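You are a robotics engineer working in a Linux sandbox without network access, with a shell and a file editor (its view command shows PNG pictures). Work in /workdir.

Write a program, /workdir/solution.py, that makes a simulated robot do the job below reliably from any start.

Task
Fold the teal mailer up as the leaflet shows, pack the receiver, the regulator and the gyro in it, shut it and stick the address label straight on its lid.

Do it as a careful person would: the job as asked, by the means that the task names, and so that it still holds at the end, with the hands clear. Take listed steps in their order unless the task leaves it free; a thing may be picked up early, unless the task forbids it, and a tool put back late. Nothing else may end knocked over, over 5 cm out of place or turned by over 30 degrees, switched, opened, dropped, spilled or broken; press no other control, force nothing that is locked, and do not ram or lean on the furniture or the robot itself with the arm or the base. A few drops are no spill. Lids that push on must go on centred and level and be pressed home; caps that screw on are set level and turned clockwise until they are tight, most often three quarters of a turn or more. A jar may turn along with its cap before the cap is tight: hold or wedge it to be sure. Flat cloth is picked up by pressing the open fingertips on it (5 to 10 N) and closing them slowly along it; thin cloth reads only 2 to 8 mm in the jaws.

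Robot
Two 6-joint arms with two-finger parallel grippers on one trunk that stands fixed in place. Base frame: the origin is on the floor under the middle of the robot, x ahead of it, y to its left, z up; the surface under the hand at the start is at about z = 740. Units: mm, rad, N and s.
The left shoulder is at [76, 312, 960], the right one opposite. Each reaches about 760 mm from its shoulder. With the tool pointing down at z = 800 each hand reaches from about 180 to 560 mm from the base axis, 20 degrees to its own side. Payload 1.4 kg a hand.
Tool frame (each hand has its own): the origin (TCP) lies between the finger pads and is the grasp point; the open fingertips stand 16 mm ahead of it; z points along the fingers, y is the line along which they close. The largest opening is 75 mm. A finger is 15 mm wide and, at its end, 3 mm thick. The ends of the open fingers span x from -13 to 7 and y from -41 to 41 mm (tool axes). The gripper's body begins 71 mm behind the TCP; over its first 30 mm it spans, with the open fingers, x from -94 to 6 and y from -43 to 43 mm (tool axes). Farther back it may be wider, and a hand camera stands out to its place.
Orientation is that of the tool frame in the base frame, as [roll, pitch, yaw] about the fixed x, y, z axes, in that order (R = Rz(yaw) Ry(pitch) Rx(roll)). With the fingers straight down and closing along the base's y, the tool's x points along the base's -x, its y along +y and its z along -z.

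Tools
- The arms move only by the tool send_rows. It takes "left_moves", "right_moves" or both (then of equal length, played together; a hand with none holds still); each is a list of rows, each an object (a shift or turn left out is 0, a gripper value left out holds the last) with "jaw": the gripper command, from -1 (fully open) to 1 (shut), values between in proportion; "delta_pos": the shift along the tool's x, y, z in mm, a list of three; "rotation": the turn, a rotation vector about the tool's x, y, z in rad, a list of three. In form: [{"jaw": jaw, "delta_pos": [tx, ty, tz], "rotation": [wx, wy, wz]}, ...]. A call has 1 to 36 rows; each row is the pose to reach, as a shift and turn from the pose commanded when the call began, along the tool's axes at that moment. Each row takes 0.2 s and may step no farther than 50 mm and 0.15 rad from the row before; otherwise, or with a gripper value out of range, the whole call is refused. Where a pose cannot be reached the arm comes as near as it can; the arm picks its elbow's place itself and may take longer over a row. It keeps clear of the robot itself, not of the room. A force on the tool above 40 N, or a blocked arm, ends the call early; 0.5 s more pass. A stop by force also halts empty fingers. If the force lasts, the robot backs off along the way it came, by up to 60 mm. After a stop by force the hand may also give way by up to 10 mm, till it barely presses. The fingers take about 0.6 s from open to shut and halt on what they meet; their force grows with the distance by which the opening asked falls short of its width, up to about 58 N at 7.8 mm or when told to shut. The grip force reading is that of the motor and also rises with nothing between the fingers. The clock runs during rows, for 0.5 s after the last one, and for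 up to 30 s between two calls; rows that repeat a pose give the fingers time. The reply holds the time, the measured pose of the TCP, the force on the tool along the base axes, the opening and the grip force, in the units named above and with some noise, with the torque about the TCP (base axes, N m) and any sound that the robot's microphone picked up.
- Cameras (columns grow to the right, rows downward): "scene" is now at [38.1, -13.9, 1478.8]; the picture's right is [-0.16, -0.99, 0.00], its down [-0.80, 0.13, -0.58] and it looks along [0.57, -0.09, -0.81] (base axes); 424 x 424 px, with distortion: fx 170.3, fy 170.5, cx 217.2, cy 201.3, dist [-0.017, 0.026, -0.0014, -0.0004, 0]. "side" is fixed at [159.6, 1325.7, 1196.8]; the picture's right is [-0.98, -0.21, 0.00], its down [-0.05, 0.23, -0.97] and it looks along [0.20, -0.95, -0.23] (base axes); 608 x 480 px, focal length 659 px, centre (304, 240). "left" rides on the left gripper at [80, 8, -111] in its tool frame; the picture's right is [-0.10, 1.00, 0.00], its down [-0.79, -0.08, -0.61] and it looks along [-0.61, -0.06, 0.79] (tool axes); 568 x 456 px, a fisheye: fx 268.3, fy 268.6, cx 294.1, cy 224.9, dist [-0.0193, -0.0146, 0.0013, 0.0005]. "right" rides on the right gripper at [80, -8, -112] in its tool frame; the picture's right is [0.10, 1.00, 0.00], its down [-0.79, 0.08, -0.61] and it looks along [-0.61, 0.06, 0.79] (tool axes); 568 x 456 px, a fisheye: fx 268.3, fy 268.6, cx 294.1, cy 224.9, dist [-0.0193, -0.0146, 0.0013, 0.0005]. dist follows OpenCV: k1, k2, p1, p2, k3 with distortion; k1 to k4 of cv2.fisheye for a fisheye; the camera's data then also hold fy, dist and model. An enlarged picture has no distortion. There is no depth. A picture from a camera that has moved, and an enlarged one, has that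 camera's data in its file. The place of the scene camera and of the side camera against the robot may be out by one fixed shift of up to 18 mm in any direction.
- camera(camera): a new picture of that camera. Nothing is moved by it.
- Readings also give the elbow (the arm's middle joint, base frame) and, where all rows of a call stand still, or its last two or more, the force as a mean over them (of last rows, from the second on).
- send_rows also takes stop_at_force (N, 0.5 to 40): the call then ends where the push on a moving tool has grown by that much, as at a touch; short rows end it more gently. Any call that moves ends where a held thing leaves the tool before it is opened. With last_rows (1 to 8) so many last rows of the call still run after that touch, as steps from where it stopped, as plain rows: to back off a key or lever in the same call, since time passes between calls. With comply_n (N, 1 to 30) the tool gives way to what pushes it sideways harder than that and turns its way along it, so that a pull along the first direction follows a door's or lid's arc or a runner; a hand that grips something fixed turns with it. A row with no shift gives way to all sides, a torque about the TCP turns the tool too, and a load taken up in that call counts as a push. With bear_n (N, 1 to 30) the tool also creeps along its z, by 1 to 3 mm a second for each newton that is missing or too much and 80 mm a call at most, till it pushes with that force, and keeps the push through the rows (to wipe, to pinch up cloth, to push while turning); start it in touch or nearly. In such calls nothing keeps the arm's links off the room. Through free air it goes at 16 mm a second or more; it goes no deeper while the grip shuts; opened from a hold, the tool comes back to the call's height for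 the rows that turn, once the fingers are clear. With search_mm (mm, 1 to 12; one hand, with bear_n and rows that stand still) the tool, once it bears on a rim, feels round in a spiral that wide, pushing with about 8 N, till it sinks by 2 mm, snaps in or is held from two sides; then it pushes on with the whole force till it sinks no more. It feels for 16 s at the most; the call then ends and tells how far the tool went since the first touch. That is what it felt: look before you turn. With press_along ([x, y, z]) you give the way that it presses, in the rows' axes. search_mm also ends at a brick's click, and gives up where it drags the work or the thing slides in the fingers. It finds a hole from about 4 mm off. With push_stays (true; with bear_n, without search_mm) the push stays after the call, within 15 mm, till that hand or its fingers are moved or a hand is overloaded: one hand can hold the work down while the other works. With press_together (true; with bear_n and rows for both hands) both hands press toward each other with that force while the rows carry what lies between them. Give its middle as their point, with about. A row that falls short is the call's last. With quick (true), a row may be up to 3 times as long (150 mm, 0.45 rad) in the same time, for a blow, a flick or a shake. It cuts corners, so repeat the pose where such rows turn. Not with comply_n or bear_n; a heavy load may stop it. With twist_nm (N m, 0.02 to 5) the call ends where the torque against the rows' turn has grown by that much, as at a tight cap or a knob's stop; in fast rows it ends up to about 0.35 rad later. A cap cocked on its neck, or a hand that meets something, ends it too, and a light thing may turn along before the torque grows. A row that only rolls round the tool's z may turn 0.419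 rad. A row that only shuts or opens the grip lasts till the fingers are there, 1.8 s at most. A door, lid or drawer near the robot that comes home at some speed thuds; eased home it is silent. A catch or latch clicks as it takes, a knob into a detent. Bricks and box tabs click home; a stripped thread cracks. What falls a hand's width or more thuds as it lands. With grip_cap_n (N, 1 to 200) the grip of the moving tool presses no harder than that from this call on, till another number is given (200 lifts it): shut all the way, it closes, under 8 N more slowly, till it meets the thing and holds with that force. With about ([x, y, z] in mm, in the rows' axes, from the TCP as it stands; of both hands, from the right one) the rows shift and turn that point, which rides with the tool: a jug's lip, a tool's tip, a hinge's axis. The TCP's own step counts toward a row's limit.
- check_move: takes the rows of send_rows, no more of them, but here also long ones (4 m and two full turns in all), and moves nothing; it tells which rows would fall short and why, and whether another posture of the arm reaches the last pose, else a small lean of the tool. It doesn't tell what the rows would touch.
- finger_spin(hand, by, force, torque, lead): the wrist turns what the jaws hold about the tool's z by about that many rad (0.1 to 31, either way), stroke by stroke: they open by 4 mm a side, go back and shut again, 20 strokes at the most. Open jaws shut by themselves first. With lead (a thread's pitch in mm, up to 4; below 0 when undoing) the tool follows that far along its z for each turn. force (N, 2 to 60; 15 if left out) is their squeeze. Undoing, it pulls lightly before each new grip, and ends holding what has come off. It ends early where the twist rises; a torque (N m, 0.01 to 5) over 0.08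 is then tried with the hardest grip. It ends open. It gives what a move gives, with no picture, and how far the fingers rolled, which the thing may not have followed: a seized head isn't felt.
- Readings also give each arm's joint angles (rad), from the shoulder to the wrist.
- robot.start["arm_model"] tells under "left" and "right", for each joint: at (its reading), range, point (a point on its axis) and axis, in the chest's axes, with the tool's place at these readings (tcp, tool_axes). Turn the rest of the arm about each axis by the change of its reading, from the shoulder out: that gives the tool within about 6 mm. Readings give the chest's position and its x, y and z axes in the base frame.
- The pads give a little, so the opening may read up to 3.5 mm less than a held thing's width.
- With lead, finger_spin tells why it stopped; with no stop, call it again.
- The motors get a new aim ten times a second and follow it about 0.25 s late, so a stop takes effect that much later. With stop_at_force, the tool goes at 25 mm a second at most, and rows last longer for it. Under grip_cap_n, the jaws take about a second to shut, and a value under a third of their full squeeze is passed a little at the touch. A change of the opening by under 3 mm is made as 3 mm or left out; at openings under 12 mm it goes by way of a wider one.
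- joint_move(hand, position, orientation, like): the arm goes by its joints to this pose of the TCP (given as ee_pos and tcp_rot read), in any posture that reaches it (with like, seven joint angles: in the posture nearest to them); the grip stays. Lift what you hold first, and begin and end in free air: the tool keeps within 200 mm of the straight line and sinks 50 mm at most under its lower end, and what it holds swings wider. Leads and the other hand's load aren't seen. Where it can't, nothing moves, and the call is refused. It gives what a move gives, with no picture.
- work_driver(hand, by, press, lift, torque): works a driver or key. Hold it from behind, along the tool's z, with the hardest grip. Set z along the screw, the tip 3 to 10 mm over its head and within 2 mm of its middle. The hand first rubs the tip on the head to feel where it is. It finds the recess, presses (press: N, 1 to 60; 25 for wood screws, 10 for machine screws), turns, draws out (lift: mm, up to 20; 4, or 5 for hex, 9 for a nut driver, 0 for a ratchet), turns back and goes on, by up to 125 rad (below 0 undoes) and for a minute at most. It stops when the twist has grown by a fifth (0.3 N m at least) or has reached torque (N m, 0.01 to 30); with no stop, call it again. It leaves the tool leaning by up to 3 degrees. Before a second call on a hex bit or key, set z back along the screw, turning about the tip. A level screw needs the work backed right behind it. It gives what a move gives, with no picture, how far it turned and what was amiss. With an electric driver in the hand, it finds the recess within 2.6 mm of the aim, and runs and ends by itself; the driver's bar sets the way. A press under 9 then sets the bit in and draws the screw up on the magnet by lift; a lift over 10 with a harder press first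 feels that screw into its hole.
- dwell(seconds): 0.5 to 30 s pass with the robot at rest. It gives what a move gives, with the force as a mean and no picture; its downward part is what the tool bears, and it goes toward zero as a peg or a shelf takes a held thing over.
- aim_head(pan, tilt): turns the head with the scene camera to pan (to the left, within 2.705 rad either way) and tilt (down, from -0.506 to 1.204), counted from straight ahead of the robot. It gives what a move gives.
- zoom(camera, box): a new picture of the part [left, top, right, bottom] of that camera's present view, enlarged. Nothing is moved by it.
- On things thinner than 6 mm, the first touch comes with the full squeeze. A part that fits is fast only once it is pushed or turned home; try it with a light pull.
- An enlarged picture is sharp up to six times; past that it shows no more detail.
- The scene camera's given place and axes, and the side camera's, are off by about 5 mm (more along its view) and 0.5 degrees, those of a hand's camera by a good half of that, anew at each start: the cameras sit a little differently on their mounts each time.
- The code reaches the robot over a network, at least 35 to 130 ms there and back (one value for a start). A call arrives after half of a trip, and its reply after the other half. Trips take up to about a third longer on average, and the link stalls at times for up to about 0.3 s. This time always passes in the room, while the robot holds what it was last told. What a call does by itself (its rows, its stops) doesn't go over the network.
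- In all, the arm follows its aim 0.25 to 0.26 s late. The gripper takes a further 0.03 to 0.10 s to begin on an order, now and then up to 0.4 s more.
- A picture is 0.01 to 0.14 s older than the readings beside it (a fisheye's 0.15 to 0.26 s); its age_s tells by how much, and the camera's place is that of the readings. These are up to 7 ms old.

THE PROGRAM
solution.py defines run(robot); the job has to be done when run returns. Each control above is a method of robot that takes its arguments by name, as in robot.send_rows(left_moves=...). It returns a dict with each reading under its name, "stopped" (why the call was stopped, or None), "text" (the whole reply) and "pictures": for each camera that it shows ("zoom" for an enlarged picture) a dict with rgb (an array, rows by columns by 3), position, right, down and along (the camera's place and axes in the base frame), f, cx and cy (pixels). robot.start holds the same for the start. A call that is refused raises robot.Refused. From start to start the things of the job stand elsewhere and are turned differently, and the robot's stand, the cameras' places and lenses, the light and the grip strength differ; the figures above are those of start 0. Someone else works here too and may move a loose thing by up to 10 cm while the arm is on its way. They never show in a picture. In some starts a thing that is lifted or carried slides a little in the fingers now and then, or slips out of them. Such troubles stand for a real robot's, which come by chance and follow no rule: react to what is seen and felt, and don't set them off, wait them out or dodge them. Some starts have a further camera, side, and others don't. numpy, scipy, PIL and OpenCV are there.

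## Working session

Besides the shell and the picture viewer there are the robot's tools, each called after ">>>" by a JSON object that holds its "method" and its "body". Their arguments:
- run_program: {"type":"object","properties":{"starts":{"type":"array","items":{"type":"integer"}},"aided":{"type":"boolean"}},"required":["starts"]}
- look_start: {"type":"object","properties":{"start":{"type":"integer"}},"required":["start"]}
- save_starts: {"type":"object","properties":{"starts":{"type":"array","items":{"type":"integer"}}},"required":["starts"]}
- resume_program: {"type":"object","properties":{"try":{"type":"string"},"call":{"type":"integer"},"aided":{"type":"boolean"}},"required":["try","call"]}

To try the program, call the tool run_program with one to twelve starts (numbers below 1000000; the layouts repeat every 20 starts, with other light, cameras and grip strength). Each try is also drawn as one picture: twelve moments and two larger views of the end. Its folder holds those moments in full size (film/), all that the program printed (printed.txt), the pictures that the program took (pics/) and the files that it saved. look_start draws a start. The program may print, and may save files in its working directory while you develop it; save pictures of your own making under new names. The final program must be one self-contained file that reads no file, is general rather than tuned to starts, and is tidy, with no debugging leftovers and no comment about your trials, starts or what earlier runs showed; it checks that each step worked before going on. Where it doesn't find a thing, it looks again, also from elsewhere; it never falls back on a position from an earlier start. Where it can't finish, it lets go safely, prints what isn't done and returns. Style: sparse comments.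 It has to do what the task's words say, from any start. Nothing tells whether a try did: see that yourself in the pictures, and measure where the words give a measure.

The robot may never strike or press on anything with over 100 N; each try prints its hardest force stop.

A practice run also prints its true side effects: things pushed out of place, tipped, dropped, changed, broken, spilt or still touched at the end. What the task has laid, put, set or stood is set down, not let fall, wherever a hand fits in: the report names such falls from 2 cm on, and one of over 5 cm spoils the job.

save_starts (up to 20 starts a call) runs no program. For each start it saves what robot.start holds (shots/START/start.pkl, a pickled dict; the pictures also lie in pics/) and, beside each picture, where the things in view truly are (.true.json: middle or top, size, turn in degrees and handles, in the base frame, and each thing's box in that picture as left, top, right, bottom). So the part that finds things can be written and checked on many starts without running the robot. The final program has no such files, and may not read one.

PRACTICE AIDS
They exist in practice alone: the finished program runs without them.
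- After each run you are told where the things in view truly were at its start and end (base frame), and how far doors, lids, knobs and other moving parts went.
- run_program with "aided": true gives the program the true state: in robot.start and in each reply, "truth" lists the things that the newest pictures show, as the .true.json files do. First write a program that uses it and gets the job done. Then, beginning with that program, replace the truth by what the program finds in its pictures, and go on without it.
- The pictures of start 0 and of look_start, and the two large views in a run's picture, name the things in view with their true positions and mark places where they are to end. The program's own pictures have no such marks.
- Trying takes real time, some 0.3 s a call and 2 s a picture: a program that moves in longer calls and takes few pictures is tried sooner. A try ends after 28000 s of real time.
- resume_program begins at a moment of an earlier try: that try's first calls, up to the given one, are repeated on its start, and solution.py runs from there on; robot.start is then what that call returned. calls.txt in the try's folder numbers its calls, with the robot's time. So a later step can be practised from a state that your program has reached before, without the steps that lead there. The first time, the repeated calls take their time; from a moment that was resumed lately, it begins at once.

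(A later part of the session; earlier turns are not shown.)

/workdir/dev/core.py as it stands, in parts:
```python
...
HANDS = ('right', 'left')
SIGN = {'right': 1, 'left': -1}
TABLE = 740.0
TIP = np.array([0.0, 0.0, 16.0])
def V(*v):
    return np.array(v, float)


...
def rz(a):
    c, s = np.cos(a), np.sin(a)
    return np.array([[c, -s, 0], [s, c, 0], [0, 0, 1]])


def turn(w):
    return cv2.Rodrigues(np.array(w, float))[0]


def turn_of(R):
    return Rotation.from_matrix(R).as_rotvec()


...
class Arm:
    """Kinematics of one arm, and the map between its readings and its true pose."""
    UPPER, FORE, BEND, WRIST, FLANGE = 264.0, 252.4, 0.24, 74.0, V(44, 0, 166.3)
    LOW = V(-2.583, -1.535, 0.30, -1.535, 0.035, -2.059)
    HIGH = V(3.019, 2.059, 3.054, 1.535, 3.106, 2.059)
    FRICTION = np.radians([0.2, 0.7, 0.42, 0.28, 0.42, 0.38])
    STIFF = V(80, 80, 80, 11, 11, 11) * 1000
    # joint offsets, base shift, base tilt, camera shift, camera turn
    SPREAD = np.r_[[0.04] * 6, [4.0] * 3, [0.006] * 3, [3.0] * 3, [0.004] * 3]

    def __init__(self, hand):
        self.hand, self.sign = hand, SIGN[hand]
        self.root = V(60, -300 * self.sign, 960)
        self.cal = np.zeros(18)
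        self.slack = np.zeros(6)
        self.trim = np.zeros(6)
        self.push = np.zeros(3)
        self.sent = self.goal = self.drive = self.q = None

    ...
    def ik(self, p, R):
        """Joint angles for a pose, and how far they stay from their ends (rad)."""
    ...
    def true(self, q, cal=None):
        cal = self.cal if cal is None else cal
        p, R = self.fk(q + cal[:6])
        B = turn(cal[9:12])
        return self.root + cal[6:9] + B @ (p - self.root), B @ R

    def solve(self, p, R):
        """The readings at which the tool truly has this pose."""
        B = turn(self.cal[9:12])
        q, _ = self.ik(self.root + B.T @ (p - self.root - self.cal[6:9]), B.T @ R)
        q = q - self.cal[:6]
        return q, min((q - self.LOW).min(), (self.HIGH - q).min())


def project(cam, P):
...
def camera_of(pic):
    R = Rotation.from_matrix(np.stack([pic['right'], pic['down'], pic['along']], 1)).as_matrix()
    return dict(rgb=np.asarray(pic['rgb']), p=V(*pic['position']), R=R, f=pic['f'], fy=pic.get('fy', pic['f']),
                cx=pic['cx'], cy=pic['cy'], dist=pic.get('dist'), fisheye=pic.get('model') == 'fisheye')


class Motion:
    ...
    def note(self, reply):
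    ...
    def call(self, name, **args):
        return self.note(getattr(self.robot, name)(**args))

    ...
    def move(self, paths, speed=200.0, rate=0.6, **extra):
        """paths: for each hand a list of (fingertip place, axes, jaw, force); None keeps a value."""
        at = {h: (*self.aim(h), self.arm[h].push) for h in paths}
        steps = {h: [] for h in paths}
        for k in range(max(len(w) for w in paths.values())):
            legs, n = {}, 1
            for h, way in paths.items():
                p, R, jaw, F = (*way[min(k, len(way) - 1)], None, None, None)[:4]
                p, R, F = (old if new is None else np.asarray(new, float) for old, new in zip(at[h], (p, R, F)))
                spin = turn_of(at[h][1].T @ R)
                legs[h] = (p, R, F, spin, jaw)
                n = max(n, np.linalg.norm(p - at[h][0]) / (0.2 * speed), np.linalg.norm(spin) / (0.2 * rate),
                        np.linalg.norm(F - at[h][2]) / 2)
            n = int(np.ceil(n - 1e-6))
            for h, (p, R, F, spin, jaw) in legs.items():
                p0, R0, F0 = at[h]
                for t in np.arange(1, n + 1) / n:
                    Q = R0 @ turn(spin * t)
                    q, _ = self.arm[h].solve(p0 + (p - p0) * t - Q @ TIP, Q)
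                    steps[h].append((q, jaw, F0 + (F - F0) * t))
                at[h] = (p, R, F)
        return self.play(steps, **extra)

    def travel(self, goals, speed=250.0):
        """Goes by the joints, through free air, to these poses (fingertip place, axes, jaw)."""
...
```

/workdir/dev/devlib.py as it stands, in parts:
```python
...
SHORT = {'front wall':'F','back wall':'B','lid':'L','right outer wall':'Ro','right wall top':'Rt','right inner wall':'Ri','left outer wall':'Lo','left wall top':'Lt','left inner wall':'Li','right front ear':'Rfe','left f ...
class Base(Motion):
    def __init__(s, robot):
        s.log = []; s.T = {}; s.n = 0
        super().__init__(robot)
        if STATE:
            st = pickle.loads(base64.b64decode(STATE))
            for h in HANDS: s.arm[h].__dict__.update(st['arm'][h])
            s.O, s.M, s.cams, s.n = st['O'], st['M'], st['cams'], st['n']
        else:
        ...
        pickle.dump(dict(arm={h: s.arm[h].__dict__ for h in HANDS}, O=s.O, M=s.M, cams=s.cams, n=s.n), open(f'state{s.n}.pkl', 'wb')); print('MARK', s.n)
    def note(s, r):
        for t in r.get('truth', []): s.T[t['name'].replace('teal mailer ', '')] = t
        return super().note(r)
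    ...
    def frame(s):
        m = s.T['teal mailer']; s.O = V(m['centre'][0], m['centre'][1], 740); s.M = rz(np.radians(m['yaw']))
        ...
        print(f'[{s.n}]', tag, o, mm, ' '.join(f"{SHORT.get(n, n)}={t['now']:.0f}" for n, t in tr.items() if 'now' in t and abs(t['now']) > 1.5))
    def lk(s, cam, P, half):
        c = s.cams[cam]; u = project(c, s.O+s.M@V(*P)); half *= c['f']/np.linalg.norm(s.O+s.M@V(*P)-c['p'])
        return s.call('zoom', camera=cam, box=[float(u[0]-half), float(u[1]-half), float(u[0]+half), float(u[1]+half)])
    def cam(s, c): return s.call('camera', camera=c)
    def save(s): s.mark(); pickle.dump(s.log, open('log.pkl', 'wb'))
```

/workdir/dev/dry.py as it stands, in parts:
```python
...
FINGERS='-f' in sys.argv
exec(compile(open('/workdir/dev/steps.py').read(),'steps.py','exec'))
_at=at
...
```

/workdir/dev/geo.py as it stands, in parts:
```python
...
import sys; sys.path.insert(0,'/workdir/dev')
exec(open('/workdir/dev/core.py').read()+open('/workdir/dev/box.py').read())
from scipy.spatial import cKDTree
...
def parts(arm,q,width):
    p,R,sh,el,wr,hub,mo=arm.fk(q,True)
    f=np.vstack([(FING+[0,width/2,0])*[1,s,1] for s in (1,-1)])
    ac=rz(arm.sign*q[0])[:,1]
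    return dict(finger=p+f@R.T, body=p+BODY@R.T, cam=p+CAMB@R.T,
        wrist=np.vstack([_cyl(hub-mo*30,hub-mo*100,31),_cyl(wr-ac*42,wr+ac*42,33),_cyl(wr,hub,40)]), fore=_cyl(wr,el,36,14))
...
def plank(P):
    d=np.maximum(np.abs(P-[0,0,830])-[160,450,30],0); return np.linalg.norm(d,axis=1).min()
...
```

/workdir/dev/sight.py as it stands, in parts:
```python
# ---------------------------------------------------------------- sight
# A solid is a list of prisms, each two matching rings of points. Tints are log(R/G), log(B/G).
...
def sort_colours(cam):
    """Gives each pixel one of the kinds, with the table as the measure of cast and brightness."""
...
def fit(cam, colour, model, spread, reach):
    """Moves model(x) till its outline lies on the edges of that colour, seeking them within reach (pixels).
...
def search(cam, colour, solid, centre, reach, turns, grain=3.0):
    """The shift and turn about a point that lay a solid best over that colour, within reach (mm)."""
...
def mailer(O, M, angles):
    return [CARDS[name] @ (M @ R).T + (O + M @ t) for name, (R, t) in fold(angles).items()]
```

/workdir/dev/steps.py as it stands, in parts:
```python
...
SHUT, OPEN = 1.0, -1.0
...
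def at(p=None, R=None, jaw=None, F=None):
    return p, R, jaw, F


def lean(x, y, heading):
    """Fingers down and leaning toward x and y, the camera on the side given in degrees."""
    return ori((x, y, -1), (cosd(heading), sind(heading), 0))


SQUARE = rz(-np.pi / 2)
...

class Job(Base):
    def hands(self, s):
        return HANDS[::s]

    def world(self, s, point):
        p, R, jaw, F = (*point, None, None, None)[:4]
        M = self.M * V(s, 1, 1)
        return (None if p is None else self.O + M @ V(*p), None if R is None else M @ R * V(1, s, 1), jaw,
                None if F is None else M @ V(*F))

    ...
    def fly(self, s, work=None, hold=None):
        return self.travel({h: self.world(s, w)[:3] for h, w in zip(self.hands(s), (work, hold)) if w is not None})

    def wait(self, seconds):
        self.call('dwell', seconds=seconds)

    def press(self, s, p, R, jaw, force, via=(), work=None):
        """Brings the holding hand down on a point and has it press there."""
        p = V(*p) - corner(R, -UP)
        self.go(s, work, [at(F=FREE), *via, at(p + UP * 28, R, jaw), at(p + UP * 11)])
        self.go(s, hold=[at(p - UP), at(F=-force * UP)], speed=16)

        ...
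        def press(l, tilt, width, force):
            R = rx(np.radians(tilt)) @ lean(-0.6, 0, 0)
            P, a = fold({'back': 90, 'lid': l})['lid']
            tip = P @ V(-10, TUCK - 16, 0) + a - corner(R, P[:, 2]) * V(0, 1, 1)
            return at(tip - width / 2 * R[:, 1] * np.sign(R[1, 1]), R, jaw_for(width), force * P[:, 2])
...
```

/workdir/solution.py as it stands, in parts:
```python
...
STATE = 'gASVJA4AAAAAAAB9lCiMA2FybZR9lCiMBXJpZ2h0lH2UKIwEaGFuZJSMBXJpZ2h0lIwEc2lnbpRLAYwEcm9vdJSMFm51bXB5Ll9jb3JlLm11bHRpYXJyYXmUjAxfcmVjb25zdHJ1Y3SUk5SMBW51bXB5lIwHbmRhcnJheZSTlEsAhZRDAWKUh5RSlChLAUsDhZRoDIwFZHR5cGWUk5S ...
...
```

```bash
cd /workdir; python3 - <<'E'
s=open('dev/core.py').read()
s=s.replace('''    def solve(self, p, R):''','''    def eye(self, q, cal=None):
        """The pose that the tool seems to have, to go by its camera."""
        cal = self.cal if cal is None else cal
        p, R = self.true(q, cal)
        return p + R @ cal[12:15], R @ turn(cal[15:])

    def solve(self, p, R):''')
s=s.replace("(*way[min(k, len(way) - 1)], None, None, None)[:4]","(*way[min(k, len(way) - 1)], *[None] * 4)[:4]")
open('dev/core.py','w').write(s)
s=open('dev/steps.py').read()
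a=s.index('# ------'); b=s.index('class Job(Base):'); c=s.index('    def press(self, s, p, R, jaw')
head=s[a:b]; helpers=s[b:c]
open('dev/poses.py','w').write(head)
open('dev/steps_old.py','w').write(s)
open('dev/steps.py','w').write('class Job(Base):\n'+s[c:])
open('dev/eyes.py','w').write(helpers.replace('class Job(Base):\n','''class Stuck(Exception):
    pass


PARK = at((410, -185, 210), lean(0, 0, -125), SHUT)
VIEWS = [((140, -30, 190), (0, 0.6, -125)), ((140, 100, 190), (-1.6, 0.2, -160)), ((140, 40, 120), (-1.6, 0.6, -90)),
         ((80, 40, 120), (-1.6, 0.6, 15)), ((80, 100, 120), (-1, -0.15, 15)), ((140, 100, 45), (0, 0.2, -55)),
         ((140, -30, 45), (0, -0.15, -55)), ((110, -10, 40), (-0.3, 0.55, -90))]


class Eyes(Motion):
    """Keeps track of the mailer (O, M, angles) and moves the hands in its frame."""

    def __init__(self, robot):
        super().__init__(robot)
        self.O, self.M, self.angles = V(400, 0, TABLE), SQUARE, {}
        self.head, self.scene, self.mount = np.zeros(6), None, {}
        for h, arm in self.arm.items():
            cam, (p, R) = camera_of(robot.start['pictures'][h]), arm.read
            self.mount[h] = R.T @ (cam['p'] - p), R.T @ cam['R']

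''')+'''    def hand_view(self, h):
        cam = camera_of(self.call('camera', camera=h)['pictures'][h])
        p, R = self.arm[h].eye(self.arm[h].q)
        return sort_colours({**cam, 'p': p + R @ self.mount[h][0], 'R': R @ self.mount[h][1]})

    def scene_view(self, centre=None, half=None):
        """The head's whole picture, or an enlarged one of the place around a point."""
        if centre is None:
            cam = camera_of(self.call('camera', camera='scene')['pictures']['scene'])
            self.scene = {**cam, 'rgb': None, 'size': cam['rgb'].shape[1::-1]}
        else:
            half = min(half * self.scene['f'] / np.linalg.norm(centre - self.scene['p']), min(self.scene['size']) / 2 - 1)
            u = np.clip(project(self.scene, centre), half, V(*self.scene['size']) - half)
            cam = camera_of(self.call('zoom', camera='scene', box=[*(u - half).tolist(), *(u + half).tolist()])['pictures']['zoom'])
        return sort_colours({**cam, 'p': cam['p'] + self.head[:3], 'R': turn(self.head[3:]) @ cam['R']})

    def fit_flat(self, cam):
        O, M = self.O, self.M
        x, _, agree, share = fit(cam, 'teal', lambda x: mailer(O + V(*x[:2], 0), rz(x[2]) @ M, {}), (15, 15, 0.1), 14)
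        return (O + V(*x[:2], 0), rz(x[2]) @ M) if agree > 100 and share > 0.8 else None

    def find_blank(self):
        cam = self.scene_view()
        self.O, self.M = V(380, 0, TABLE), SQUARE
        shift, spin, _ = search(cam, 'teal', mailer(self.O, self.M, {}), self.O, 280, range(-180, 180, 4), 5)
        self.O, self.M = self.O + shift, rz(spin) @ self.M
        cam = self.scene_view(self.O + 80 * self.M[:, 1], 330)
        found = self.fit_flat(cam)
        if found:
            self.O, self.M = found
            return cam

    def gauge(self, h, first):
        """Where a hand stands against the flat blank, by its camera, and how sure that is."""
        cam, arm, blank = self.hand_view(h), self.arm[h], mailer(self.O, self.M, {})
        p, R = arm.eye(arm.q)
        x, doubt, agree, share = fit(cam, 'teal', lambda x: [p + x[:3] + (P - p) @ turn(x[3:]).T for P in blank],
                                     [12] * 3 + [0.06] * 3, 36 if first else 24)
        print(h, x[:3], np.degrees(x[3:]), agree, round(share, 2), np.sqrt(np.diag(doubt))[:3])  #D
        if agree > 100 and share > 0.8:
            back = self.M.T @ turn(-x[3:])
            weight = np.linalg.cholesky(np.linalg.inv(doubt + np.diag([0.7 ** 2] * 3 + [0.003 ** 2] * 3))).T
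            return h, arm.q, self.M.T @ (p - self.O) - back @ x[:3], back @ R, weight

    def adjust(self, views, O, M):
        """Fits both arms' errors and the blank's place to all that the hands saw. Gives the worst misfit."""
        spread = np.r_[Arm.SPREAD, Arm.SPREAD, 15, 15, 0.03]
        cals = lambda x: dict(zip(HANDS, x[:36].reshape(2, 18) + Arm.USUAL))

        def misfit(x):
            out, cal, origin, axes = [x / spread], cals(x), O + V(*x[36:38], 0), rz(x[38]) @ M
            for h, q, p, R, weight in views:
                at_p, at_R = self.arm[h].eye(q, cal[h])
                out.append(weight @ np.r_[origin + axes @ p - at_p, turn_of(axes @ R @ at_R.T)])
            return np.concatenate(out)
        best = least_squares(misfit, np.zeros(39), x_scale=spread, max_nfev=5)
        for h, cal in cals(best.x).items():
            self.arm[h].cal = cal
        self.O, self.M = O + V(*best.x[36:38], 0), rz(best.x[38]) @ M
        return np.abs(best.fun[39:]).max()

    def calibrate(self):
        """Learns the true places of both hands and of the head's camera from the flat blank."""
        self.O, self.M, self.head = V(400, 0, TABLE), SQUARE, np.zeros(6)
        self.fly(1, PARK, PARK)
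        overview = self.find_blank()
        if not overview:
            return False
        O, M, views = self.O, self.M, []
        spot = V(np.clip(O[0] + 50, 340, 420), np.clip(O[1], -45, 45), TABLE)
        for k, (p, R) in enumerate(VIEWS):
            self.travel({h: (spot + SQUARE @ (V(s, 1, 1) * p), SQUARE * V(s, 1, 1) @ lean(*R) * V(1, s, 1), SHUT) for h, s in SIGN.items()})
            self.wait(0.5)
            views += filter(None, [self.gauge(h, k < 2) for h in HANDS])
            worst = self.adjust(views, O, M)
        self.views = views, O, M  #D
        if worst > 5 or min(sum(v[0] == h for v in views) for h in HANDS) < len(VIEWS) - 2:
            return False
        blank, eye = mailer(self.O, self.M, {}), overview['p']
        x, _, agree, share = fit(overview, 'teal', lambda x: [eye + (P - eye - x[:3]) @ turn(x[3:]) for P in blank], [10] * 3 + [0.01] * 3, 26)
        self.head = x
        print('head', x[:3], np.degrees(x[3:]), agree, share, 'worst', worst)  #D
        return agree > 100 and share > 0.8


''')
s=open('dev/core.py').read()
s=s.replace("[3.0] * 3, [0.004] * 3]\n","[3.0] * 3, [0.004] * 3]\n    USUAL = np.zeros(18)\n").replace("self.cal = np.zeros(18)","self.cal = self.USUAL")
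open('dev/core.py','w').write(s)
s=open('dev/devlib.py').read()
a=s.index('class Base'); b=s.index('    def note(s, r)')
s=s[:a]+'''class Base(Eyes):
    def __init__(s, robot):
        s.log = []; s.T = {}; s.n = 0
        super().__init__(robot)
        if STATE:
            st = pickle.loads(base64.b64decode(STATE))
            for h in HANDS: s.arm[h].__dict__.update(st['arm'][h])
            s.__dict__.update(st['vars'])
    def mark(s):
        pickle.dump(dict(arm={h: s.arm[h].__dict__ for h in HANDS}, vars={k: v for k, v in s.__dict__.items() if k not in ('log', 'robot', 'arm', 'reply')}), open(f'state{s.n}.pkl', 'wb')); print('MARK', s.n)
'''+s[b:]
a=s.index('    def lk(s'); b=s.index('    def cam(s')
s=s[:a]+"    def lk(s, cam, P, half): return s.scene_view(s.O+s.M@V(*P), half)\n"+s[b:]
open('dev/devlib.py','w').write(s)
s=open('mk').read().replace('dev/box.py dev/cal.py','dev/box.py dev/sight.py dev/poses.py dev/eyes.py'); open('mk','w').write(s)
E
cat > dev/e.py <<'E'
def run(robot):
    b = Job(robot)
    b.call('aim_head', pan=0, tilt=1.08)
    ok = b.calibrate()
    m = b.T['teal mailer']; print(ok, b.O - m['centre'], np.degrees(np.arctan2(b.M[1,0], b.M[0,0])) - m['yaw'])
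    for h in HANDS: x = b.arm[h].cal; print(h, np.degrees(x[:6]), x[6:9], np.degrees(x[9:12]), x[12:15], np.degrees(x[15:]))
    b.save()
E
./mk dev/e.py
cat > dev/v3.py <<'E'
from geo import *
exec(open('/workdir/dev/sight.py').read()+open('/workdir/dev/poses.py').read()+open('/workdir/dev/eyes.py').read())
import pickle
a=Arm('right')
for O in (V(340,45,740),V(340,-45,740),V(420,45,740),V(420,-45,740)):
    qs=[a.ik(V(400,0,740)+SQUARE@V(*PARK[0])-SQUARE@PARK[1]@TIP,SQUARE@PARK[1])[0]]+[a.ik(O+SQUARE@V(*p)-SQUARE@lean(*R)@TIP,SQUARE@lean(*R))[0] for p,R in VIEWS]; o=''
    for q0,q1 in zip(qs,qs[1:]):
        P=np.vstack([v for q in np.linspace(q0,q1,9) for v in parts(a,q,0).values()]); Pm=(P-O)@SQUARE
        o+=f' | p{plank(P):.0f} x{Pm[:,0].min():.0f} z{Pm[:,2].min():.0f} f{Pm[Pm[:,0]>185,2].min(initial=999):.0f} l{(Pm[:,1]-.7*Pm[:,2]).max():.0f} y{P[:,1].min():.0f}'
    print(o)
print(np.degrees(qs[0]))
for s in range(20):
    st=pickle.load(open(f'/workdir/shots/{s}/start.pkl','rb')); print(V(*st['left_ee_pos']).round(),V(*st['right_ee_pos']).round(),end=' ')
E
cd dev; python3 v3.py
```

```text
 | p102 x63 z183 f183 l-139 y-518 | p129 x59 z147 f147 l46 y-341 | p91 x134 z116 f121 l46 y-324 | p79 x76 z72 f72 l11 y-320 | p118 x57 z100 f115 l60 y-301 | p168 x37 z44 f134 l87 y-268 | p97 x30 z41 f147 l87 y-226 | p12 x31 z26 f138 l8 y-275
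 | p102 x63 z184 f184 l-157 y-518 | p129 x62 z147 f147 l50 y-406 | p91 x136 z116 f121 l50 y-406 | p80 x76 z73 f73 l11 y-387 | p118 x60 z105 f116 l60 y-328 | p168 x46 z44 f134 l87 y-314 | p97 x46 z41 f147 l87 y-273 | p12 x46 z27 f138 l8 y-314
 | p102 x63 z184 f184 l-156 y-518 | p158 x60 z147 f147 l46 y-322 | p165 x134 z116 f121 l46 y-322 | p158 x76 z72 f72 l11 y-317 | p186 x56 z102 f115 l64 y-286 | p224 x42 z44 f134 l87 y-257 | p168 x37 z41 f147 l87 y-219 | p92 x38 z26 f137 l8 y-262
 | p102 x63 z183 f183 l-160 y-518 | p158 x63 z147 f147 l49 y-405 | p165 x136 z116 f121 l49 y-405 | p159 x76 z73 f73 l11 y-386 | p190 x60 z105 f116 l63 y-319 | p246 x46 z44 f134 l87 y-314 | p168 x49 z41 f147 l87 y-268 | p92 x51 z26 f137 l8 y-302
[-35.3  -8.3 115.4  72.8  90.   -0.3]
[312. 538. 957.] [ 318. -106.  957.] [317. 328. 957.] [272. -28. 957.] [224. 506. 996.] [269. -45. 958.] [239. 599. 957.] [271. -32. 995.] [304. 136. 957.] [ 314. -111.  958.] [262. 467. 956.] [ 315. -106.  982.] [ 234.  492. 1017.] [318. -98. 958.] [317. 282. 957.] [ 297. -404.  953.] [297. 259. 956.] [269. -50. 958.] [352. 357. 957.] [271.  -2. 957.] [293. 562. 958.] [319. -95. 957.] [241. 598. 958.] [273.  -4. 988.] [280. 570. 957.] [ 289. -422.  954.] [ 204.  511. 1024.] [272. -15. 958.] [263. 463. 956.] [ 347. -186.  957.] [ 284.  327. 1018.] [272.  -3. 958.] [356. 173. 958.] [ 304. -135.  994.] [ 256.  474. 1019.] [ 300. -145.  977.] [211. 513. 980.] [270. -47. 958.] [325. 310. 998.] [273. -19. 957.] 
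```

```bash
cd /workdir; sed -i 's/((140, 40, 120), (-1.6, 0.6, -90))/((140, 40, 150), (-1.6, 0.6, -90))/; s/((80, 40, 120), (-1.6, 0.6, 15))/((80, 40, 150), (-1.6, 0.6, 15))/; s/((110, -10, 40), (-0.3, 0.55, -90))/((110, 30, 45), (-0.3, 0.55, -90))/' dev/eyes.py; ./mk dev/e.py; (cd dev; python3 v3.py | head -1)
```

```text
 | p102 x63 z183 f183 l-139 y-518 | p129 x59 z147 f147 l46 y-341 | p106 x134 z146 f147 l46 y-324 | p88 x76 z102 f102 l-10 y-324 | p135 x58 z115 f134 l60 y-315 | p168 x37 z44 f134 l87 y-268 | p97 x30 z41 f147 l87 y-226 | p52 x31 z29 f139 l10 y-270
```

>>> {"method": "run_program", "body": {"starts": [18,1,9,12], "aided": true}}

```text
start 18: the program ran to its end; ended at 44 s after 36 calls; force stops 0; side effects: none; picture: runs/078_start18/film.png
truly, at the start (base frame, mm): teal mailer middle [311.0, -14.0, 741.0], turned -72.0 degrees; receiver middle [422.0, 374.0, 752.0], turned -10.0 degrees; teal mailer inside top [315.0, -13.0, 743.0], turned -72.0 degrees; regulator middle [412.0, 300.0, 753.0], turned -3.0 degrees; gyro middle [432.0, 449.0, 752.0], turned -1.0 degrees; address label middle [358.0, -368.0, 815.0], turned -70.0 degrees; teal mailer front wall middle [227.0, -40.0, 741.0], turned to 0.0 degrees (shut 90.0, open 0.0); sunscreen middle [265.0, 585.0, 781.0], turned -100.0 degrees; teal mailer right front ear middle [263.0, -150.0, 741.0], turned to -0.0 degrees (shut 90.0, open 0.0); teal mailer right outer wall middle [349.0, -133.0, 741.0], turned to -0.0 degrees (shut 90.0, open 0.0); teal mailer right wall top middle [359.0, -166.0, 741.0], turned to 0.0 degrees (shut 90.0, open 0.0); teal mailer back wall middle [395.0, 13.0, 741.0], turned to -0.0 degrees (shut 90.0, open 0.0); teal mailer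 left front ear middle [194.0, 69.0, 741.0], turned to -0.0 degrees (shut 90.0, open 0.0); teal mailer right back ear middle [428.0, -97.0, 741.0], turned to 0.0 degrees (shut 90.0, open 0.0); teal mailer left outer wall middle [273.0, 105.0, 741.0], turned to -0.0 degrees (shut 90.0, open 0.0); teal mailer right inner wall middle [370.0, -199.0, 741.0], turned to 0.0 degrees (shut 90.0, open 0.0)
truly, at the end (base frame, mm): teal mailer middle [311.0, -14.0, 741.0], turned -72.0 degrees; receiver middle [422.0, 374.0, 752.0], turned -10.0 degrees; teal mailer inside top [315.0, -13.0, 743.0], turned -72.0 degrees; regulator middle [412.0, 300.0, 753.0], turned -3.0 degrees; gyro middle [432.0, 449.0, 752.0], turned -1.0 degrees; address label middle [358.0, -368.0, 815.0], turned -70.0 degrees; teal mailer right wall top middle [359.0, -166.0, 741.0], turned to 0.0 degrees (shut 90.0, open 0.0); teal mailer left back ear middle [359.0, 122.0, 741.0], turned to 0.0 degrees (shut 90.0, open 0.0); teal mailer right outer wall middle [349.0, -133.0, 741.0], turned to -0.0 degrees (shut 90.0, open 0.0); teal mailer right back ear middle [428.0, -97.0, 741.0], turned to 0.0 degrees (shut 90.0, open 0.0); teal mailer right inner wall middle [370.0, -199.0, 741.0], turned to 0.0 degrees (shut 90.0, open 0.0); teal mailer left lid wing middle [446.0, 139.0, 741.0], turned to 0.0 degrees (shut 90.0, open 0.0); teal mailer back wall middle [395.0, 13.0, 741.0], turned to -0.0 degrees (shut 90.0, open 0.0); teal mailer lid middle [477.0, 39.0, 741.0], turned to -0.0 degrees (shut 90.0, open 0.0); teal mailer left outer wall middle [273.0, 105.0, 741.0], turned to -0.0 degrees (shut 90.0, open 0.0); teal mailer right lid wing middle [509.0, -61.0, 741.0], turned to 0.0 degrees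 (shut 90.0, open 0.0)
truly, parts that move: teal mailer front wall turns from 90 (shut) to 0 (open) degrees: 0 at the start, 0 to 0 on the way, 0 at the end; teal mailer right front ear turns from 90 (shut) to 0 (open) degrees: -0 at the start, -0 to -0 on the way, -0 at the end; teal mailer right outer wall turns from 90 (shut) to 0 (open) degrees: -0 at the start, -0 to -0 on the way, -0 at the end; teal mailer right wall top turns from 90 (shut) to 0 (open) degrees: 0 at the start, 0 to 0 on the way, 0 at the end; teal mailer back wall turns from 90 (shut) to 0 (open) degrees: -0 at the start, -0 to -0 on the way, -0 at the end; teal mailer left front ear turns from 90 (shut) to 0 (open) degrees: -0 at the start, -0 to -0 on the way, -0 at the end; teal mailer right back ear turns from 90 (shut) to 0 (open) degrees: 0 at the start, 0 to 0 on the way, 0 at the end; teal mailer left outer wall turns from 90 (shut) to 0 (open) degrees: -0 at the start, -0 to -0 on the way, -0 at the end
[2]  ! left hand out of reach, approached as far as the arm can: row 29 (row 29: the arm would meet the robot's body; short by 31.0 mm and 0.035 rad)
right [-9.2 18.6  7.5] [ 2.8 -1.8  0.7] 209 1.0 [0.5 0.5 0.7]
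left [-4.6  5.4  1.8] [ 2.6 -0.8 -3.1] 232 1.0 [0.4 0.6 0.5]
right [-4.5 -4.1 -6.5] [-0.  -1.9 -0.9] 353 0.99 [0.4 0.3 0.4]
left [-4.   6.3  1.9] [-0.2 -2.8  0.1] 314 0.98 [0.4 0.3 0.4]
right [-1.4 -0.   2.2] [-0.5  0.2  0.3] 209 0.99 [0.5 0.2 0.8]
left [ 0.4 -0.7 -3.2] [-0.1  0.  -0.5] 236 1.0 [0.3 0.2 0.5]
right [6.3 2.9 3.9] [-0.1  0.2  0.6] 363 1.0 [0.2 0.2 0.2]
left [ 0.5 -1.4 -0. ] [-0.3 -0.2 -0.5] 274 0.99 [0.2 0.2 0.2]
right [ 3.  -0.7  1.3] [-0.1  0.   0. ] 380 0.99 [0.2 0.2 0.2]
left [ 1.   1.3 -0. ] [-0.   0.1 -0.2] 288 0.97 [0.2 0.2 0.2]
right [-0.4  0.3  1.6] [-0.2 -0.1 -0.1] 188 1.0 [0.2 0.2 0.4]
left [-0.7 -0.3  1.1] [-0.   0.2 -0.2] 218 0.94 [0.2 0.1 0.3]
right [-2.4 -0.9  0. ] [0.2 0.5 0. ] 273 0.97 [0.2 0.1 0.2]
left [-2.7  0.3  1.4] [-0.   0.5 -0.2] 273 0.94 [0.2 0.1 0.2]
right [ 1.  -0.6 -1. ] [ 0.5 -0.1 -0.4] 236 1.0 [0.1 0.2 0.2]
left [ 0.6  0.9 -0.1] [-0.2 -0.   0.4] 230 1.0 [0.1 0.1 0.3]
head [-15.9   7.3   5.2] [ 0.2 -0.  -0.8] 253 0.9844357976615392 worst 2.805265640857421
True [-8.6 -6.7 -1. ] -1.205754515936448
right [-0.1  0.2  0.   3.4  2.2  0.5] [ 1.  -3.9 -6.5] [ 0.5 -0.4 -0. ] [-1.2  4.2 -2.3] [ 0.3 -0.1 -0. ]
left [ 0.6  0.2  0.5  0.7 -1.4  4.5] [-0.   3.4 -2.8] [ 0.1 -0.5 -0. ] [-3.7 -0.4 -2.6] [ 0.2 -0.1 -0. ]
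MARK 36

start 1: the program ran to its end; ended at 44 s after 36 calls; force stops 0; side effects: none; picture: runs/078_start1/film.png
truly, at the start (base frame, mm): teal mailer middle [237.0, 4.0, 741.0], turned -77.0 degrees; receiver middle [443.0, 393.0, 752.0], turned 61.0 degrees; teal mailer inside top [241.0, 5.0, 743.0], turned -77.0 degrees; regulator middle [510.0, 360.0, 753.0], turned 68.0 degrees; gyro middle [376.0, 426.0, 752.0], turned 70.0 degrees; address label middle [278.0, -338.0, 815.0], turned -98.0 degrees; teal mailer back wall middle [323.0, 23.0, 741.0], turned to -0.0 degrees (shut 90.0, open 0.0); teal mailer right outer wall middle [264.0, -118.0, 741.0], turned to -0.0 degrees (shut 90.0, open 0.0); teal mailer right back ear middle [346.0, -89.0, 741.0], turned to 0.0 degrees (shut 90.0, open 0.0); teal mailer right wall top middle [271.0, -152.0, 741.0], turned to 0.0 degrees (shut 90.0, open 0.0); teal mailer front wall middle [151.0, -15.0, 741.0], turned to -0.0 degrees (shut 90.0, open 0.0); teal mailer right front ear middle [177.0, -127.0, 741.0], turned to -0.0 degrees (shut 90.0, open 0.0); spares tray middle [443.0, 393.0, 746.0], turned 64.0 degrees; teal mailer lid middle [407.0, 42.0, 741.0], turned to -0.0 degrees (shut 90.0, open 0.0); teal mailer right inner wall middle [279.0, -185.0, 741.0], turned to 0.0 degrees (shut 90.0, open 0.0); teal mailer right lid wing middle [430.0, -60.0, 741.0], turned to 0.0 degrees (shut 90.0, open 0.0)
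truly, at the end (base frame, mm): teal mailer middle [237.0, 4.0, 741.0], turned -77.0 degrees; receiver middle [443.0, 393.0, 752.0], turned 61.0 degrees; teal mailer inside top [241.0, 5.0, 743.0], turned -77.0 degrees; regulator middle [510.0, 360.0, 753.0], turned 68.0 degrees; gyro middle [376.0, 426.0, 752.0], turned 70.0 degrees; address label middle [278.0, -338.0, 815.0], turned -98.0 degrees; teal mailer left lid wing middle [384.0, 145.0, 741.0], turned to 0.0 degrees (shut 90.0, open 0.0); teal mailer right back ear middle [346.0, -89.0, 741.0], turned to 0.0 degrees (shut 90.0, open 0.0); teal mailer lid middle [407.0, 42.0, 741.0], turned to -0.0 degrees (shut 90.0, open 0.0); teal mailer left back ear middle [296.0, 135.0, 741.0], turned to 0.0 degrees (shut 90.0, open 0.0); teal mailer right lid wing middle [430.0, -60.0, 741.0], turned to 0.0 degrees (shut 90.0, open 0.0); teal mailer back wall middle [323.0, 23.0, 741.0], turned to -0.0 degrees (shut 90.0, open 0.0); teal mailer right outer wall middle [264.0, -118.0, 741.0], turned to -0.0 degrees (shut 90.0, open 0.0); teal mailer right wall top middle [271.0, -152.0, 741.0], turned to 0.0 degrees (shut 90.0, open 0.0); teal mailer right inner wall middle [279.0, -185.0, 741.0], turned to 0.0 degrees (shut 90.0, open 0.0); teal mailer tuck flap middle [488.0, 60.0, 741.0], turned to -0.0 degrees (shut 90.0, open 0.0)
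truly, parts that move: teal mailer back wall turns from 90 (shut) to 0 (open) degrees: -0 at the start, -0 to -0 on the way, -0 at the end; teal mailer right outer wall turns from 90 (shut) to 0 (open) degrees: -0 at the start, -0 to -0 on the way, -0 at the end; teal mailer right back ear turns from 90 (shut) to 0 (open) degrees: 0 at the start, 0 to 0 on the way, 0 at the end; teal mailer right wall top turns from 90 (shut) to 0 (open) degrees: 0 at the start, 0 to 0 on the way, 0 at the end; teal mailer front wall turns from 90 (shut) to 0 (open) degrees: -0 at the start, -0 to -0 on the way, -0 at the end; teal mailer right front ear turns from 90 (shut) to 0 (open) degrees: -0 at the start, -0 to -0 on the way, -0 at the end; teal mailer lid turns from 90 (shut) to 0 (open) degrees: -0 at the start, -0 to -0 on the way, -0 at the end; teal mailer right inner wall turns from 90 (shut) to 0 (open) degrees: 0 at the start, 0 to 0 on the way, 0 at the end
[2]  ! left hand out of reach, approached as far as the arm can: row 20 (row 20: the arm would meet the robot's body; short by 29.0 mm and 0.035 rad)
right [-3.   0.8  1.6] [ 2.8  1.7 -2.7] 197 0.99 [0.6 0.6 0.6]
left [-8.3 -5.2  4.5] [-0.2  1.4 -1.2] 213 0.99 [0.4 0.6 0.5]
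right [-3.6  6.7 -5.3] [-1.2  0.3  1.2] 268 0.99 [0.6 0.4 0.5]
left [-4.6  8.8 -2.4] [-0.1 -2.7  0. ] 307 0.99 [0.4 0.3 0.4]
right [0.4 1.4 0.8] [-0.4  0.1  0.2] 192 1.0 [0.4 0.2 0.7]
left [ 0.1 -1.2 -3.7] [ 0.4  0.2 -0.8] 207 1.0 [0.3 0.2 0.4]
right [3.1 2.5 2.4] [ 0.4 -0.2  0.5] 326 0.99 [0.2 0.2 0.2]
left [-0.5 -1.9  0.9] [ 0.2 -0.2 -0.5] 244 0.98 [0.2 0.2 0.2]
right [ 0.6 -1.3 -0.1] [-0. -0.  0.] 302 0.99 [0.2 0.2 0.2]
left [2.1 1.  1.7] [ 0.2  0.  -0.2] 251 0.97 [0.2 0.3 0.2]
right [ 0.2 -0.3 -0.3] [0.  0.1 0.2] 208 1.0 [0.2 0.2 0.3]
left [-1.1 -1.3  1.1] [ 0.2  0.4 -0.3] 188 0.9 [0.1 0.1 0.2]
right [-2.5 -1.6  0.3] [ 0.1  0.4 -0.1] 221 1.0 [0.2 0.1 0.3]
left [-3.1  0.4  0.6] [ 0.   0.2 -0.2] 262 0.83 [0.1 0.1 0.2]
right [ 0.8 -1.5 -1. ] [ 0.4 -0.2 -0.4] 207 1.0 [0.2 0.2 0.2]
left [ 0.2  0.  -0. ] [-0.3  0.1  0.4] 204 1.0 [0.2 0.2 0.2]
head [-9.3 -0.4  7.3] [-0.2  0.   0.2] 195 0.9999999999948719 worst 3.274822846072754
True [-1.3 -1.5 -1. ] -0.39391414023128846
right [ 0.5  0.3  0.5 -0.2  1.6 -3. ] [ 0.2 -0.4 -3.5] [ 0.3 -0.7  0. ] [ 1.6  2.5 -4.1] [-0.5 -0.3 -0. ]
left [ 0.3 -0.   0.4  0.2  1.   1.8] [ 0.3  0.5 -4.2] [-0.1 -0.6 -0. ] [-3.3 -0.4  2. ] [ 0.2 -0.5 -0. ]
MARK 36

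start 9: the program ran to its end; ended at 44 s after 36 calls; force stops 0; side effects: none; picture: runs/078_start9/film.png
truly, at the start (base frame, mm): teal mailer middle [394.0, 142.0, 741.0], turned -101.0 degrees; receiver middle [649.0, 411.0, 752.0], turned -37.0 degrees; teal mailer inside top [398.0, 141.0, 743.0], turned -101.0 degrees; regulator middle [607.0, 350.0, 753.0], turned -30.0 degrees; gyro middle [691.0, 473.0, 752.0], turned -28.0 degrees; address label middle [433.0, -299.0, 815.0], turned -89.0 degrees; teal mailer right front ear middle [286.0, 46.0, 741.0], turned to -0.0 degrees (shut 90.0, open 0.0); teal mailer left inner wall middle [433.0, 332.0, 741.0], turned to 0.0 degrees (shut 90.0, open 0.0); teal mailer right wall top middle [362.0, -15.0, 741.0], turned to 0.0 degrees (shut 90.0, open 0.0); teal mailer left front ear middle [332.0, 272.0, 741.0], turned to -0.0 degrees (shut 90.0, open 0.0); teal mailer right inner wall middle [355.0, -49.0, 741.0], turned to 0.0 degrees (shut 90.0, open 0.0); teal mailer left wall top middle [426.0, 298.0, 741.0], turned to 0.0 degrees (shut 90.0, open 0.0); teal mailer right outer wall middle [369.0, 19.0, 741.0], turned to -0.0 degrees (shut 90.0, open 0.0); teal mailer left outer wall middle [419.0, 264.0, 741.0], turned to -0.0 degrees (shut 90.0, open 0.0); teal mailer front wall middle [308.0, 159.0, 741.0], turned to 0.0 degrees (shut 90.0, open 0.0); teal mailer right back ear middle [456.0, 12.0, 741.0], turned to 0.0 degrees (shut 90.0, open 0.0)
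truly, at the end (base frame, mm): teal mailer middle [394.0, 142.0, 741.0], turned -101.0 degrees; receiver middle [649.0, 411.0, 752.0], turned -37.0 degrees; teal mailer inside top [398.0, 141.0, 743.0], turned -101.0 degrees; regulator middle [607.0, 350.0, 753.0], turned -30.0 degrees; gyro middle [691.0, 473.0, 752.0], turned -28.0 degrees; address label middle [433.0, -299.0, 815.0], turned -89.0 degrees; teal mailer back wall middle [480.0, 124.0, 741.0], turned to -0.0 degrees (shut 90.0, open 0.0); teal mailer right back ear middle [456.0, 12.0, 741.0], turned to 0.0 degrees (shut 90.0, open 0.0); teal mailer left outer wall middle [419.0, 264.0, 741.0], turned to -0.0 degrees (shut 90.0, open 0.0); teal mailer left back ear middle [502.0, 237.0, 741.0], turned to 0.0 degrees (shut 90.0, open 0.0); teal mailer right inner wall middle [355.0, -49.0, 741.0], turned to 0.0 degrees (shut 90.0, open 0.0); teal mailer right wall top middle [362.0, -15.0, 741.0], turned to 0.0 degrees (shut 90.0, open 0.0); teal mailer right lid wing middle [544.0, 4.0, 741.0], turned to 0.0 degrees (shut 90.0, open 0.0); teal mailer front wall middle [308.0, 159.0, 741.0], turned to 0.0 degrees (shut 90.0, open 0.0); teal mailer right outer wall middle [369.0, 19.0, 741.0], turned to -0.0 degrees (shut 90.0, open 0.0); teal mailer left wall top middle [426.0, 298.0, 741.0], turned to 0.0 degrees (shut 90.0, open 0.0)
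truly, parts that move: teal mailer right front ear turns from 90 (shut) to 0 (open) degrees: -0 at the start, -0 to -0 on the way, -0 at the end; teal mailer left inner wall turns from 90 (shut) to 0 (open) degrees: 0 at the start, 0 to 0 on the way, 0 at the end; teal mailer right wall top turns from 90 (shut) to 0 (open) degrees: 0 at the start, 0 to 0 on the way, 0 at the end; teal mailer left front ear turns from 90 (shut) to 0 (open) degrees: -0 at the start, -0 to -0 on the way, -0 at the end; teal mailer right inner wall turns from 90 (shut) to 0 (open) degrees: 0 at the start, 0 to 0 on the way, 0 at the end; teal mailer left wall top turns from 90 (shut) to 0 (open) degrees: 0 at the start, 0 to 0 on the way, 0 at the end; teal mailer right outer wall turns from 90 (shut) to 0 (open) degrees: -0 at the start, -0 to -0 on the way, -0 at the end; teal mailer left outer wall turns from 90 (shut) to 0 (open) degrees: -0 at the start, -0 to -0 on the way, -0 at the end
[2]  ! left hand out of reach, approached as far as the arm can: row 20 (row 20: the arm would meet the robot's body; short by 27.0 mm and 0.035 rad)
right [-1.7  4.6  4.2] [-1.5 -0.   2.5] 196 1.0 [0.5 0.6 1.2]
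left [-1.5  4.5 -3. ] [ 1.2  3.  -2.1] 278 0.98 [0.4 0.8 0.4]
right [-1.6 -3.3 -9.4] [ 0.4 -1.8 -0.4] 337 0.99 [0.5 0.3 0.5]
left [0.  4.6 6.3] [ 0.1 -0.9  0.2] 330 0.99 [0.3 0.4 0.3]
right [-0.7  1.7  1.7] [-0.1  0.2  0.4] 258 1.0 [0.3 0.3 0.6]
left [-0.3 -0.4 -0.9] [ 0.2 -0.2  0. ] 234 0.99 [0.4 0.5 0.5]
right [4.2 0.3 3.8] [ 0.  -0.   0.5] 386 0.99 [0.2 0.2 0.2]
left [-2.9 -3.7  0.6] [ 0.2  0.2 -0.8] 216 0.99 [0.3 0.5 0.2]
right [ 1.1 -1.9  0.9] [-0.1 -0.1 -0. ] 374 0.98 [0.2 0.2 0.2]
left [ 0.4 -1.3  0.9] [-0.1  0.1 -0.7] 229 0.99 [0.6 0.8 0.2]
right [-0.2 -0.7  1.8] [-0.2  0.3  0.2] 229 0.99 [0.2 0.2 0.3]
left [-0.2 -2.9  0.7] [ 0.1  0.3 -0.2] 208 0.98 [0.2 0.2 0.3]
right [-2.9 -1.2  1. ] [ 0.   0.4 -0. ] 242 0.98 [0.2 0.2 0.4]
left [-3.1 -0.1  0.6] [-0.1  0.4 -0.1] 268 0.92 [0.1 0.2 0.1]
right [-0.3 -1.3  0.8] [ 0.1  0.  -0.5] 243 0.99 [0.3 0.2 0.4]
left [ 0.4  0.2 -1.1] [-0.3  0.   0.3] 237 0.98 [0.2 0.3 0.1]
head [-3.7 -0.7  3.8] [ 0.5 -0.2 -0.8] 316 0.9874999999969141 worst 2.7827507043162965
True [ 6.9 -4.  -1. ] -1.2545270043688816
right [-0.6  0.2 -0.3  0.7  0.   3.7] [ 0.9 -4.  -6.4] [-0.  -0.4 -0. ] [ 4.2  2.3 -1.5] [ 0.1 -0.1  0. ]
left [ 1.3  0.5  0.3 -2.9  1.   2.6] [-1.2  3.9 -0.7] [-0.  -0.7 -0. ] [-1.7  2.8  1.7] [-0.   0.1 -0. ]
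MARK 36

start 12: the program ran to its end; ended at 45 s after 36 calls; force stops 0; side effects: none; picture: runs/078_start12/film.png
truly, at the start (base frame, mm): teal mailer middle [411.0, -11.0, 741.0], turned -71.0 degrees; receiver middle [618.0, 360.0, 752.0], turned -156.0 degrees; teal mailer inside top [415.0, -10.0, 743.0], turned -71.0 degrees; regulator middle [584.0, 427.0, 753.0], turned -149.0 degrees; gyro middle [652.0, 294.0, 752.0], turned -147.0 degrees; address label middle [442.0, -373.0, 815.0], turned -59.0 degrees; sunscreen middle [365.0, 585.0, 781.0], turned -100.0 degrees; stopwatch middle [364.0, 666.0, 748.0], turned -75.0 degrees; label feeder middle [483.0, -348.0, 777.0], turned -59.0 degrees; field tray middle [495.0, 630.0, 755.0], turned 0.0 degrees; teal mailer right front ear middle [365.0, -147.0, 741.0], turned to -0.0 degrees (shut 90.0, open 0.0); teal mailer right inner wall middle [473.0, -195.0, 741.0], turned to 0.0 degrees (shut 90.0, open 0.0); teal mailer right wall top middle [462.0, -163.0, 741.0], turned to 0.0 degrees (shut 90.0, open 0.0); teal mailer right outer wall middle [451.0, -129.0, 741.0], turned to -0.0 degrees (shut 90.0, open 0.0); teal mailer front wall middle [328.0, -39.0, 741.0], turned to 0.0 degrees (shut 90.0, open 0.0)
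truly, at the end (base frame, mm): teal mailer middle [411.0, -11.0, 741.0], turned -71.0 degrees; receiver middle [618.0, 360.0, 752.0], turned -156.0 degrees; teal mailer inside top [415.0, -10.0, 743.0], turned -71.0 degrees; regulator middle [584.0, 427.0, 753.0], turned -149.0 degrees; gyro middle [652.0, 294.0, 752.0], turned -147.0 degrees; address label middle [442.0, -373.0, 815.0], turned -59.0 degrees; teal mailer right outer wall middle [451.0, -129.0, 741.0], turned to -0.0 degrees (shut 90.0, open 0.0); teal mailer right wall top middle [462.0, -163.0, 741.0], turned to 0.0 degrees (shut 90.0, open 0.0); teal mailer left back ear middle [456.0, 126.0, 741.0], turned to 0.0 degrees (shut 90.0, open 0.0); teal mailer left outer wall middle [371.0, 108.0, 741.0], turned to -0.0 degrees (shut 90.0, open 0.0); teal mailer right inner wall middle [473.0, -195.0, 741.0], turned to 0.0 degrees (shut 90.0, open 0.0); teal mailer left wall top middle [360.0, 141.0, 741.0], turned to 0.0 degrees (shut 90.0, open 0.0); teal mailer right front ear middle [365.0, -147.0, 741.0], turned to -0.0 degrees (shut 90.0, open 0.0); teal mailer right back ear middle [529.0, -92.0, 741.0], turned to 0.0 degrees (shut 90.0, open 0.0); teal mailer left inner wall middle [349.0, 173.0, 741.0], turned to 0.0 degrees (shut 90.0, open 0.0); teal mailer left lid wing middle [543.0, 144.0, 741.0], turned to 0.0 degrees (shut 90.0, open 0.0)
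truly, parts that move: teal mailer right front ear turns from 90 (shut) to 0 (open) degrees: -0 at the start, -0 to -0 on the way, -0 at the end; teal mailer right inner wall turns from 90 (shut) to 0 (open) degrees: 0 at the start, 0 to 0 on the way, 0 at the end; teal mailer right wall top turns from 90 (shut) to 0 (open) degrees: 0 at the start, 0 to 0 on the way, 0 at the end; teal mailer right outer wall turns from 90 (shut) to 0 (open) degrees: -0 at the start, -0 to -0 on the way, -0 at the end; teal mailer front wall turns from 90 (shut) to 0 (open) degrees: 0 at the start, 0 to 0 on the way, 0 at the end; teal mailer left front ear turns from 90 (shut) to 0 (open) degrees: -0 at the start, -0 to -0 on the way, -0 at the end; teal mailer left outer wall turns from 90 (shut) to 0 (open) degrees: -0 at the start, -0 to -0 on the way, -0 at the end; teal mailer right back ear turns from 90 (shut) to 0 (open) degrees: 0 at the start, 0 to 0 on the way, 0 at the end
[2]  ! left hand out of reach, approached as far as the arm can: row 28 (row 28: the arm would meet the robot's body; short by 38.0 mm and 0.035 rad)
right [22.5  0.3 -5.1] [ 0.1  2.  -0.9] 248 1.0 [0.4 0.6 0.7]
left [21.7  3.2 -3.1] [ 2.3  2.7 -1.5] 255 0.99 [0.4 0.7 0.6]
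right [-1.5  5.1  2.4] [-0.5 -0.2  0.4] 380 0.99 [0.4 0.3 0.4]
left [2.  2.1 5.3] [-0.2 -0.4  0.3] 373 1.0 [0.4 0.3 0.3]
right [-0.6  1.2  1.1] [-0.2  0.2  0.3] 261 1.0 [0.3 0.2 0.4]
left [ 0.1 -1.6 -0.2] [-0.2  0.1 -0.4] 286 1.0 [0.2 0.2 0.5]
right [-0.2  2.   1.8] [-0.  -0.1  0.3] 330 0.99 [0.2 0.2 0.2]
left [ 1.4 -3.   1.7] [-0.4  0.2 -1. ] 286 0.99 [0.2 0.2 0.2]
right [ 0.4 -0.9  0.7] [-0.1  0.   0.2] 374 1.0 [0.2 0.2 0.1]
left [1.9 1.1 0.8] [-0.1  0.1 -0.3] 307 0.99 [0.2 0.2 0.2]
right [-1.9 -0.2  1.3] [-0.2 -0.2  0.1] 198 0.99 [0.2 0.1 0.2]
left [-0.8 -1.4  0.4] [-0.1  0.1 -0.3] 249 0.86 [0.1 0.1 0.2]
right [-2.1 -1.5  0.1] [ 0.1  0.8 -0.1] 245 1.0 [0.2 0.1 0.2]
left [-3.1 -0.   1.5] [ 0.1  0.4 -0.2] 260 1.0 [0.2 0.1 0.2]
right [ 1.7 -0.7 -1. ] [ 0.4 -0.  -0.3] 265 1.0 [0.2 0.1 0.2]
left [-0.3  0.   0.1] [-0.2  0.   0.5] 264 1.0 [0.2 0.2 0.3]
head [13.7  1.3  9.6] [ 0.  -0.4 -0.7] 299 0.9966666666633445 worst 3.0510759971536627
True [ 8.9 -3.7 -1. ] -0.9758895895705564
right [-0.4  0.5 -0.2 -1.5  0.3 -0.6] [-0.2 -1.6 -2.3] [ 0.2 -0.4 -0. ] [ 1.  -0.1 -3.5] [-0.1 -0.3 -0. ]
left [ 0.5  0.  -0.1 -2.9  0.3  1.7] [-1.8  1.8 -3.6] [-0.  -0.4 -0. ] [-0.1  1.8  2.3] [-0.1  0.4 -0. ]
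MARK 36
```

```bash
cd /workdir; ls -lt runs | head -6
```

```text
total 324
drwxr-xr-x 4 agent agent 4096 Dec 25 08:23 078_start18
drwxr-xr-x 4 agent agent 4096 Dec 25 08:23 078_start1
drwxr-xr-x 4 agent agent 4096 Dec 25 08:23 078_start12
drwxr-xr-x 4 agent agent 4096 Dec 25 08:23 078_start9
drwxr-xr-x 4 agent agent 4096 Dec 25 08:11 077_start18
```

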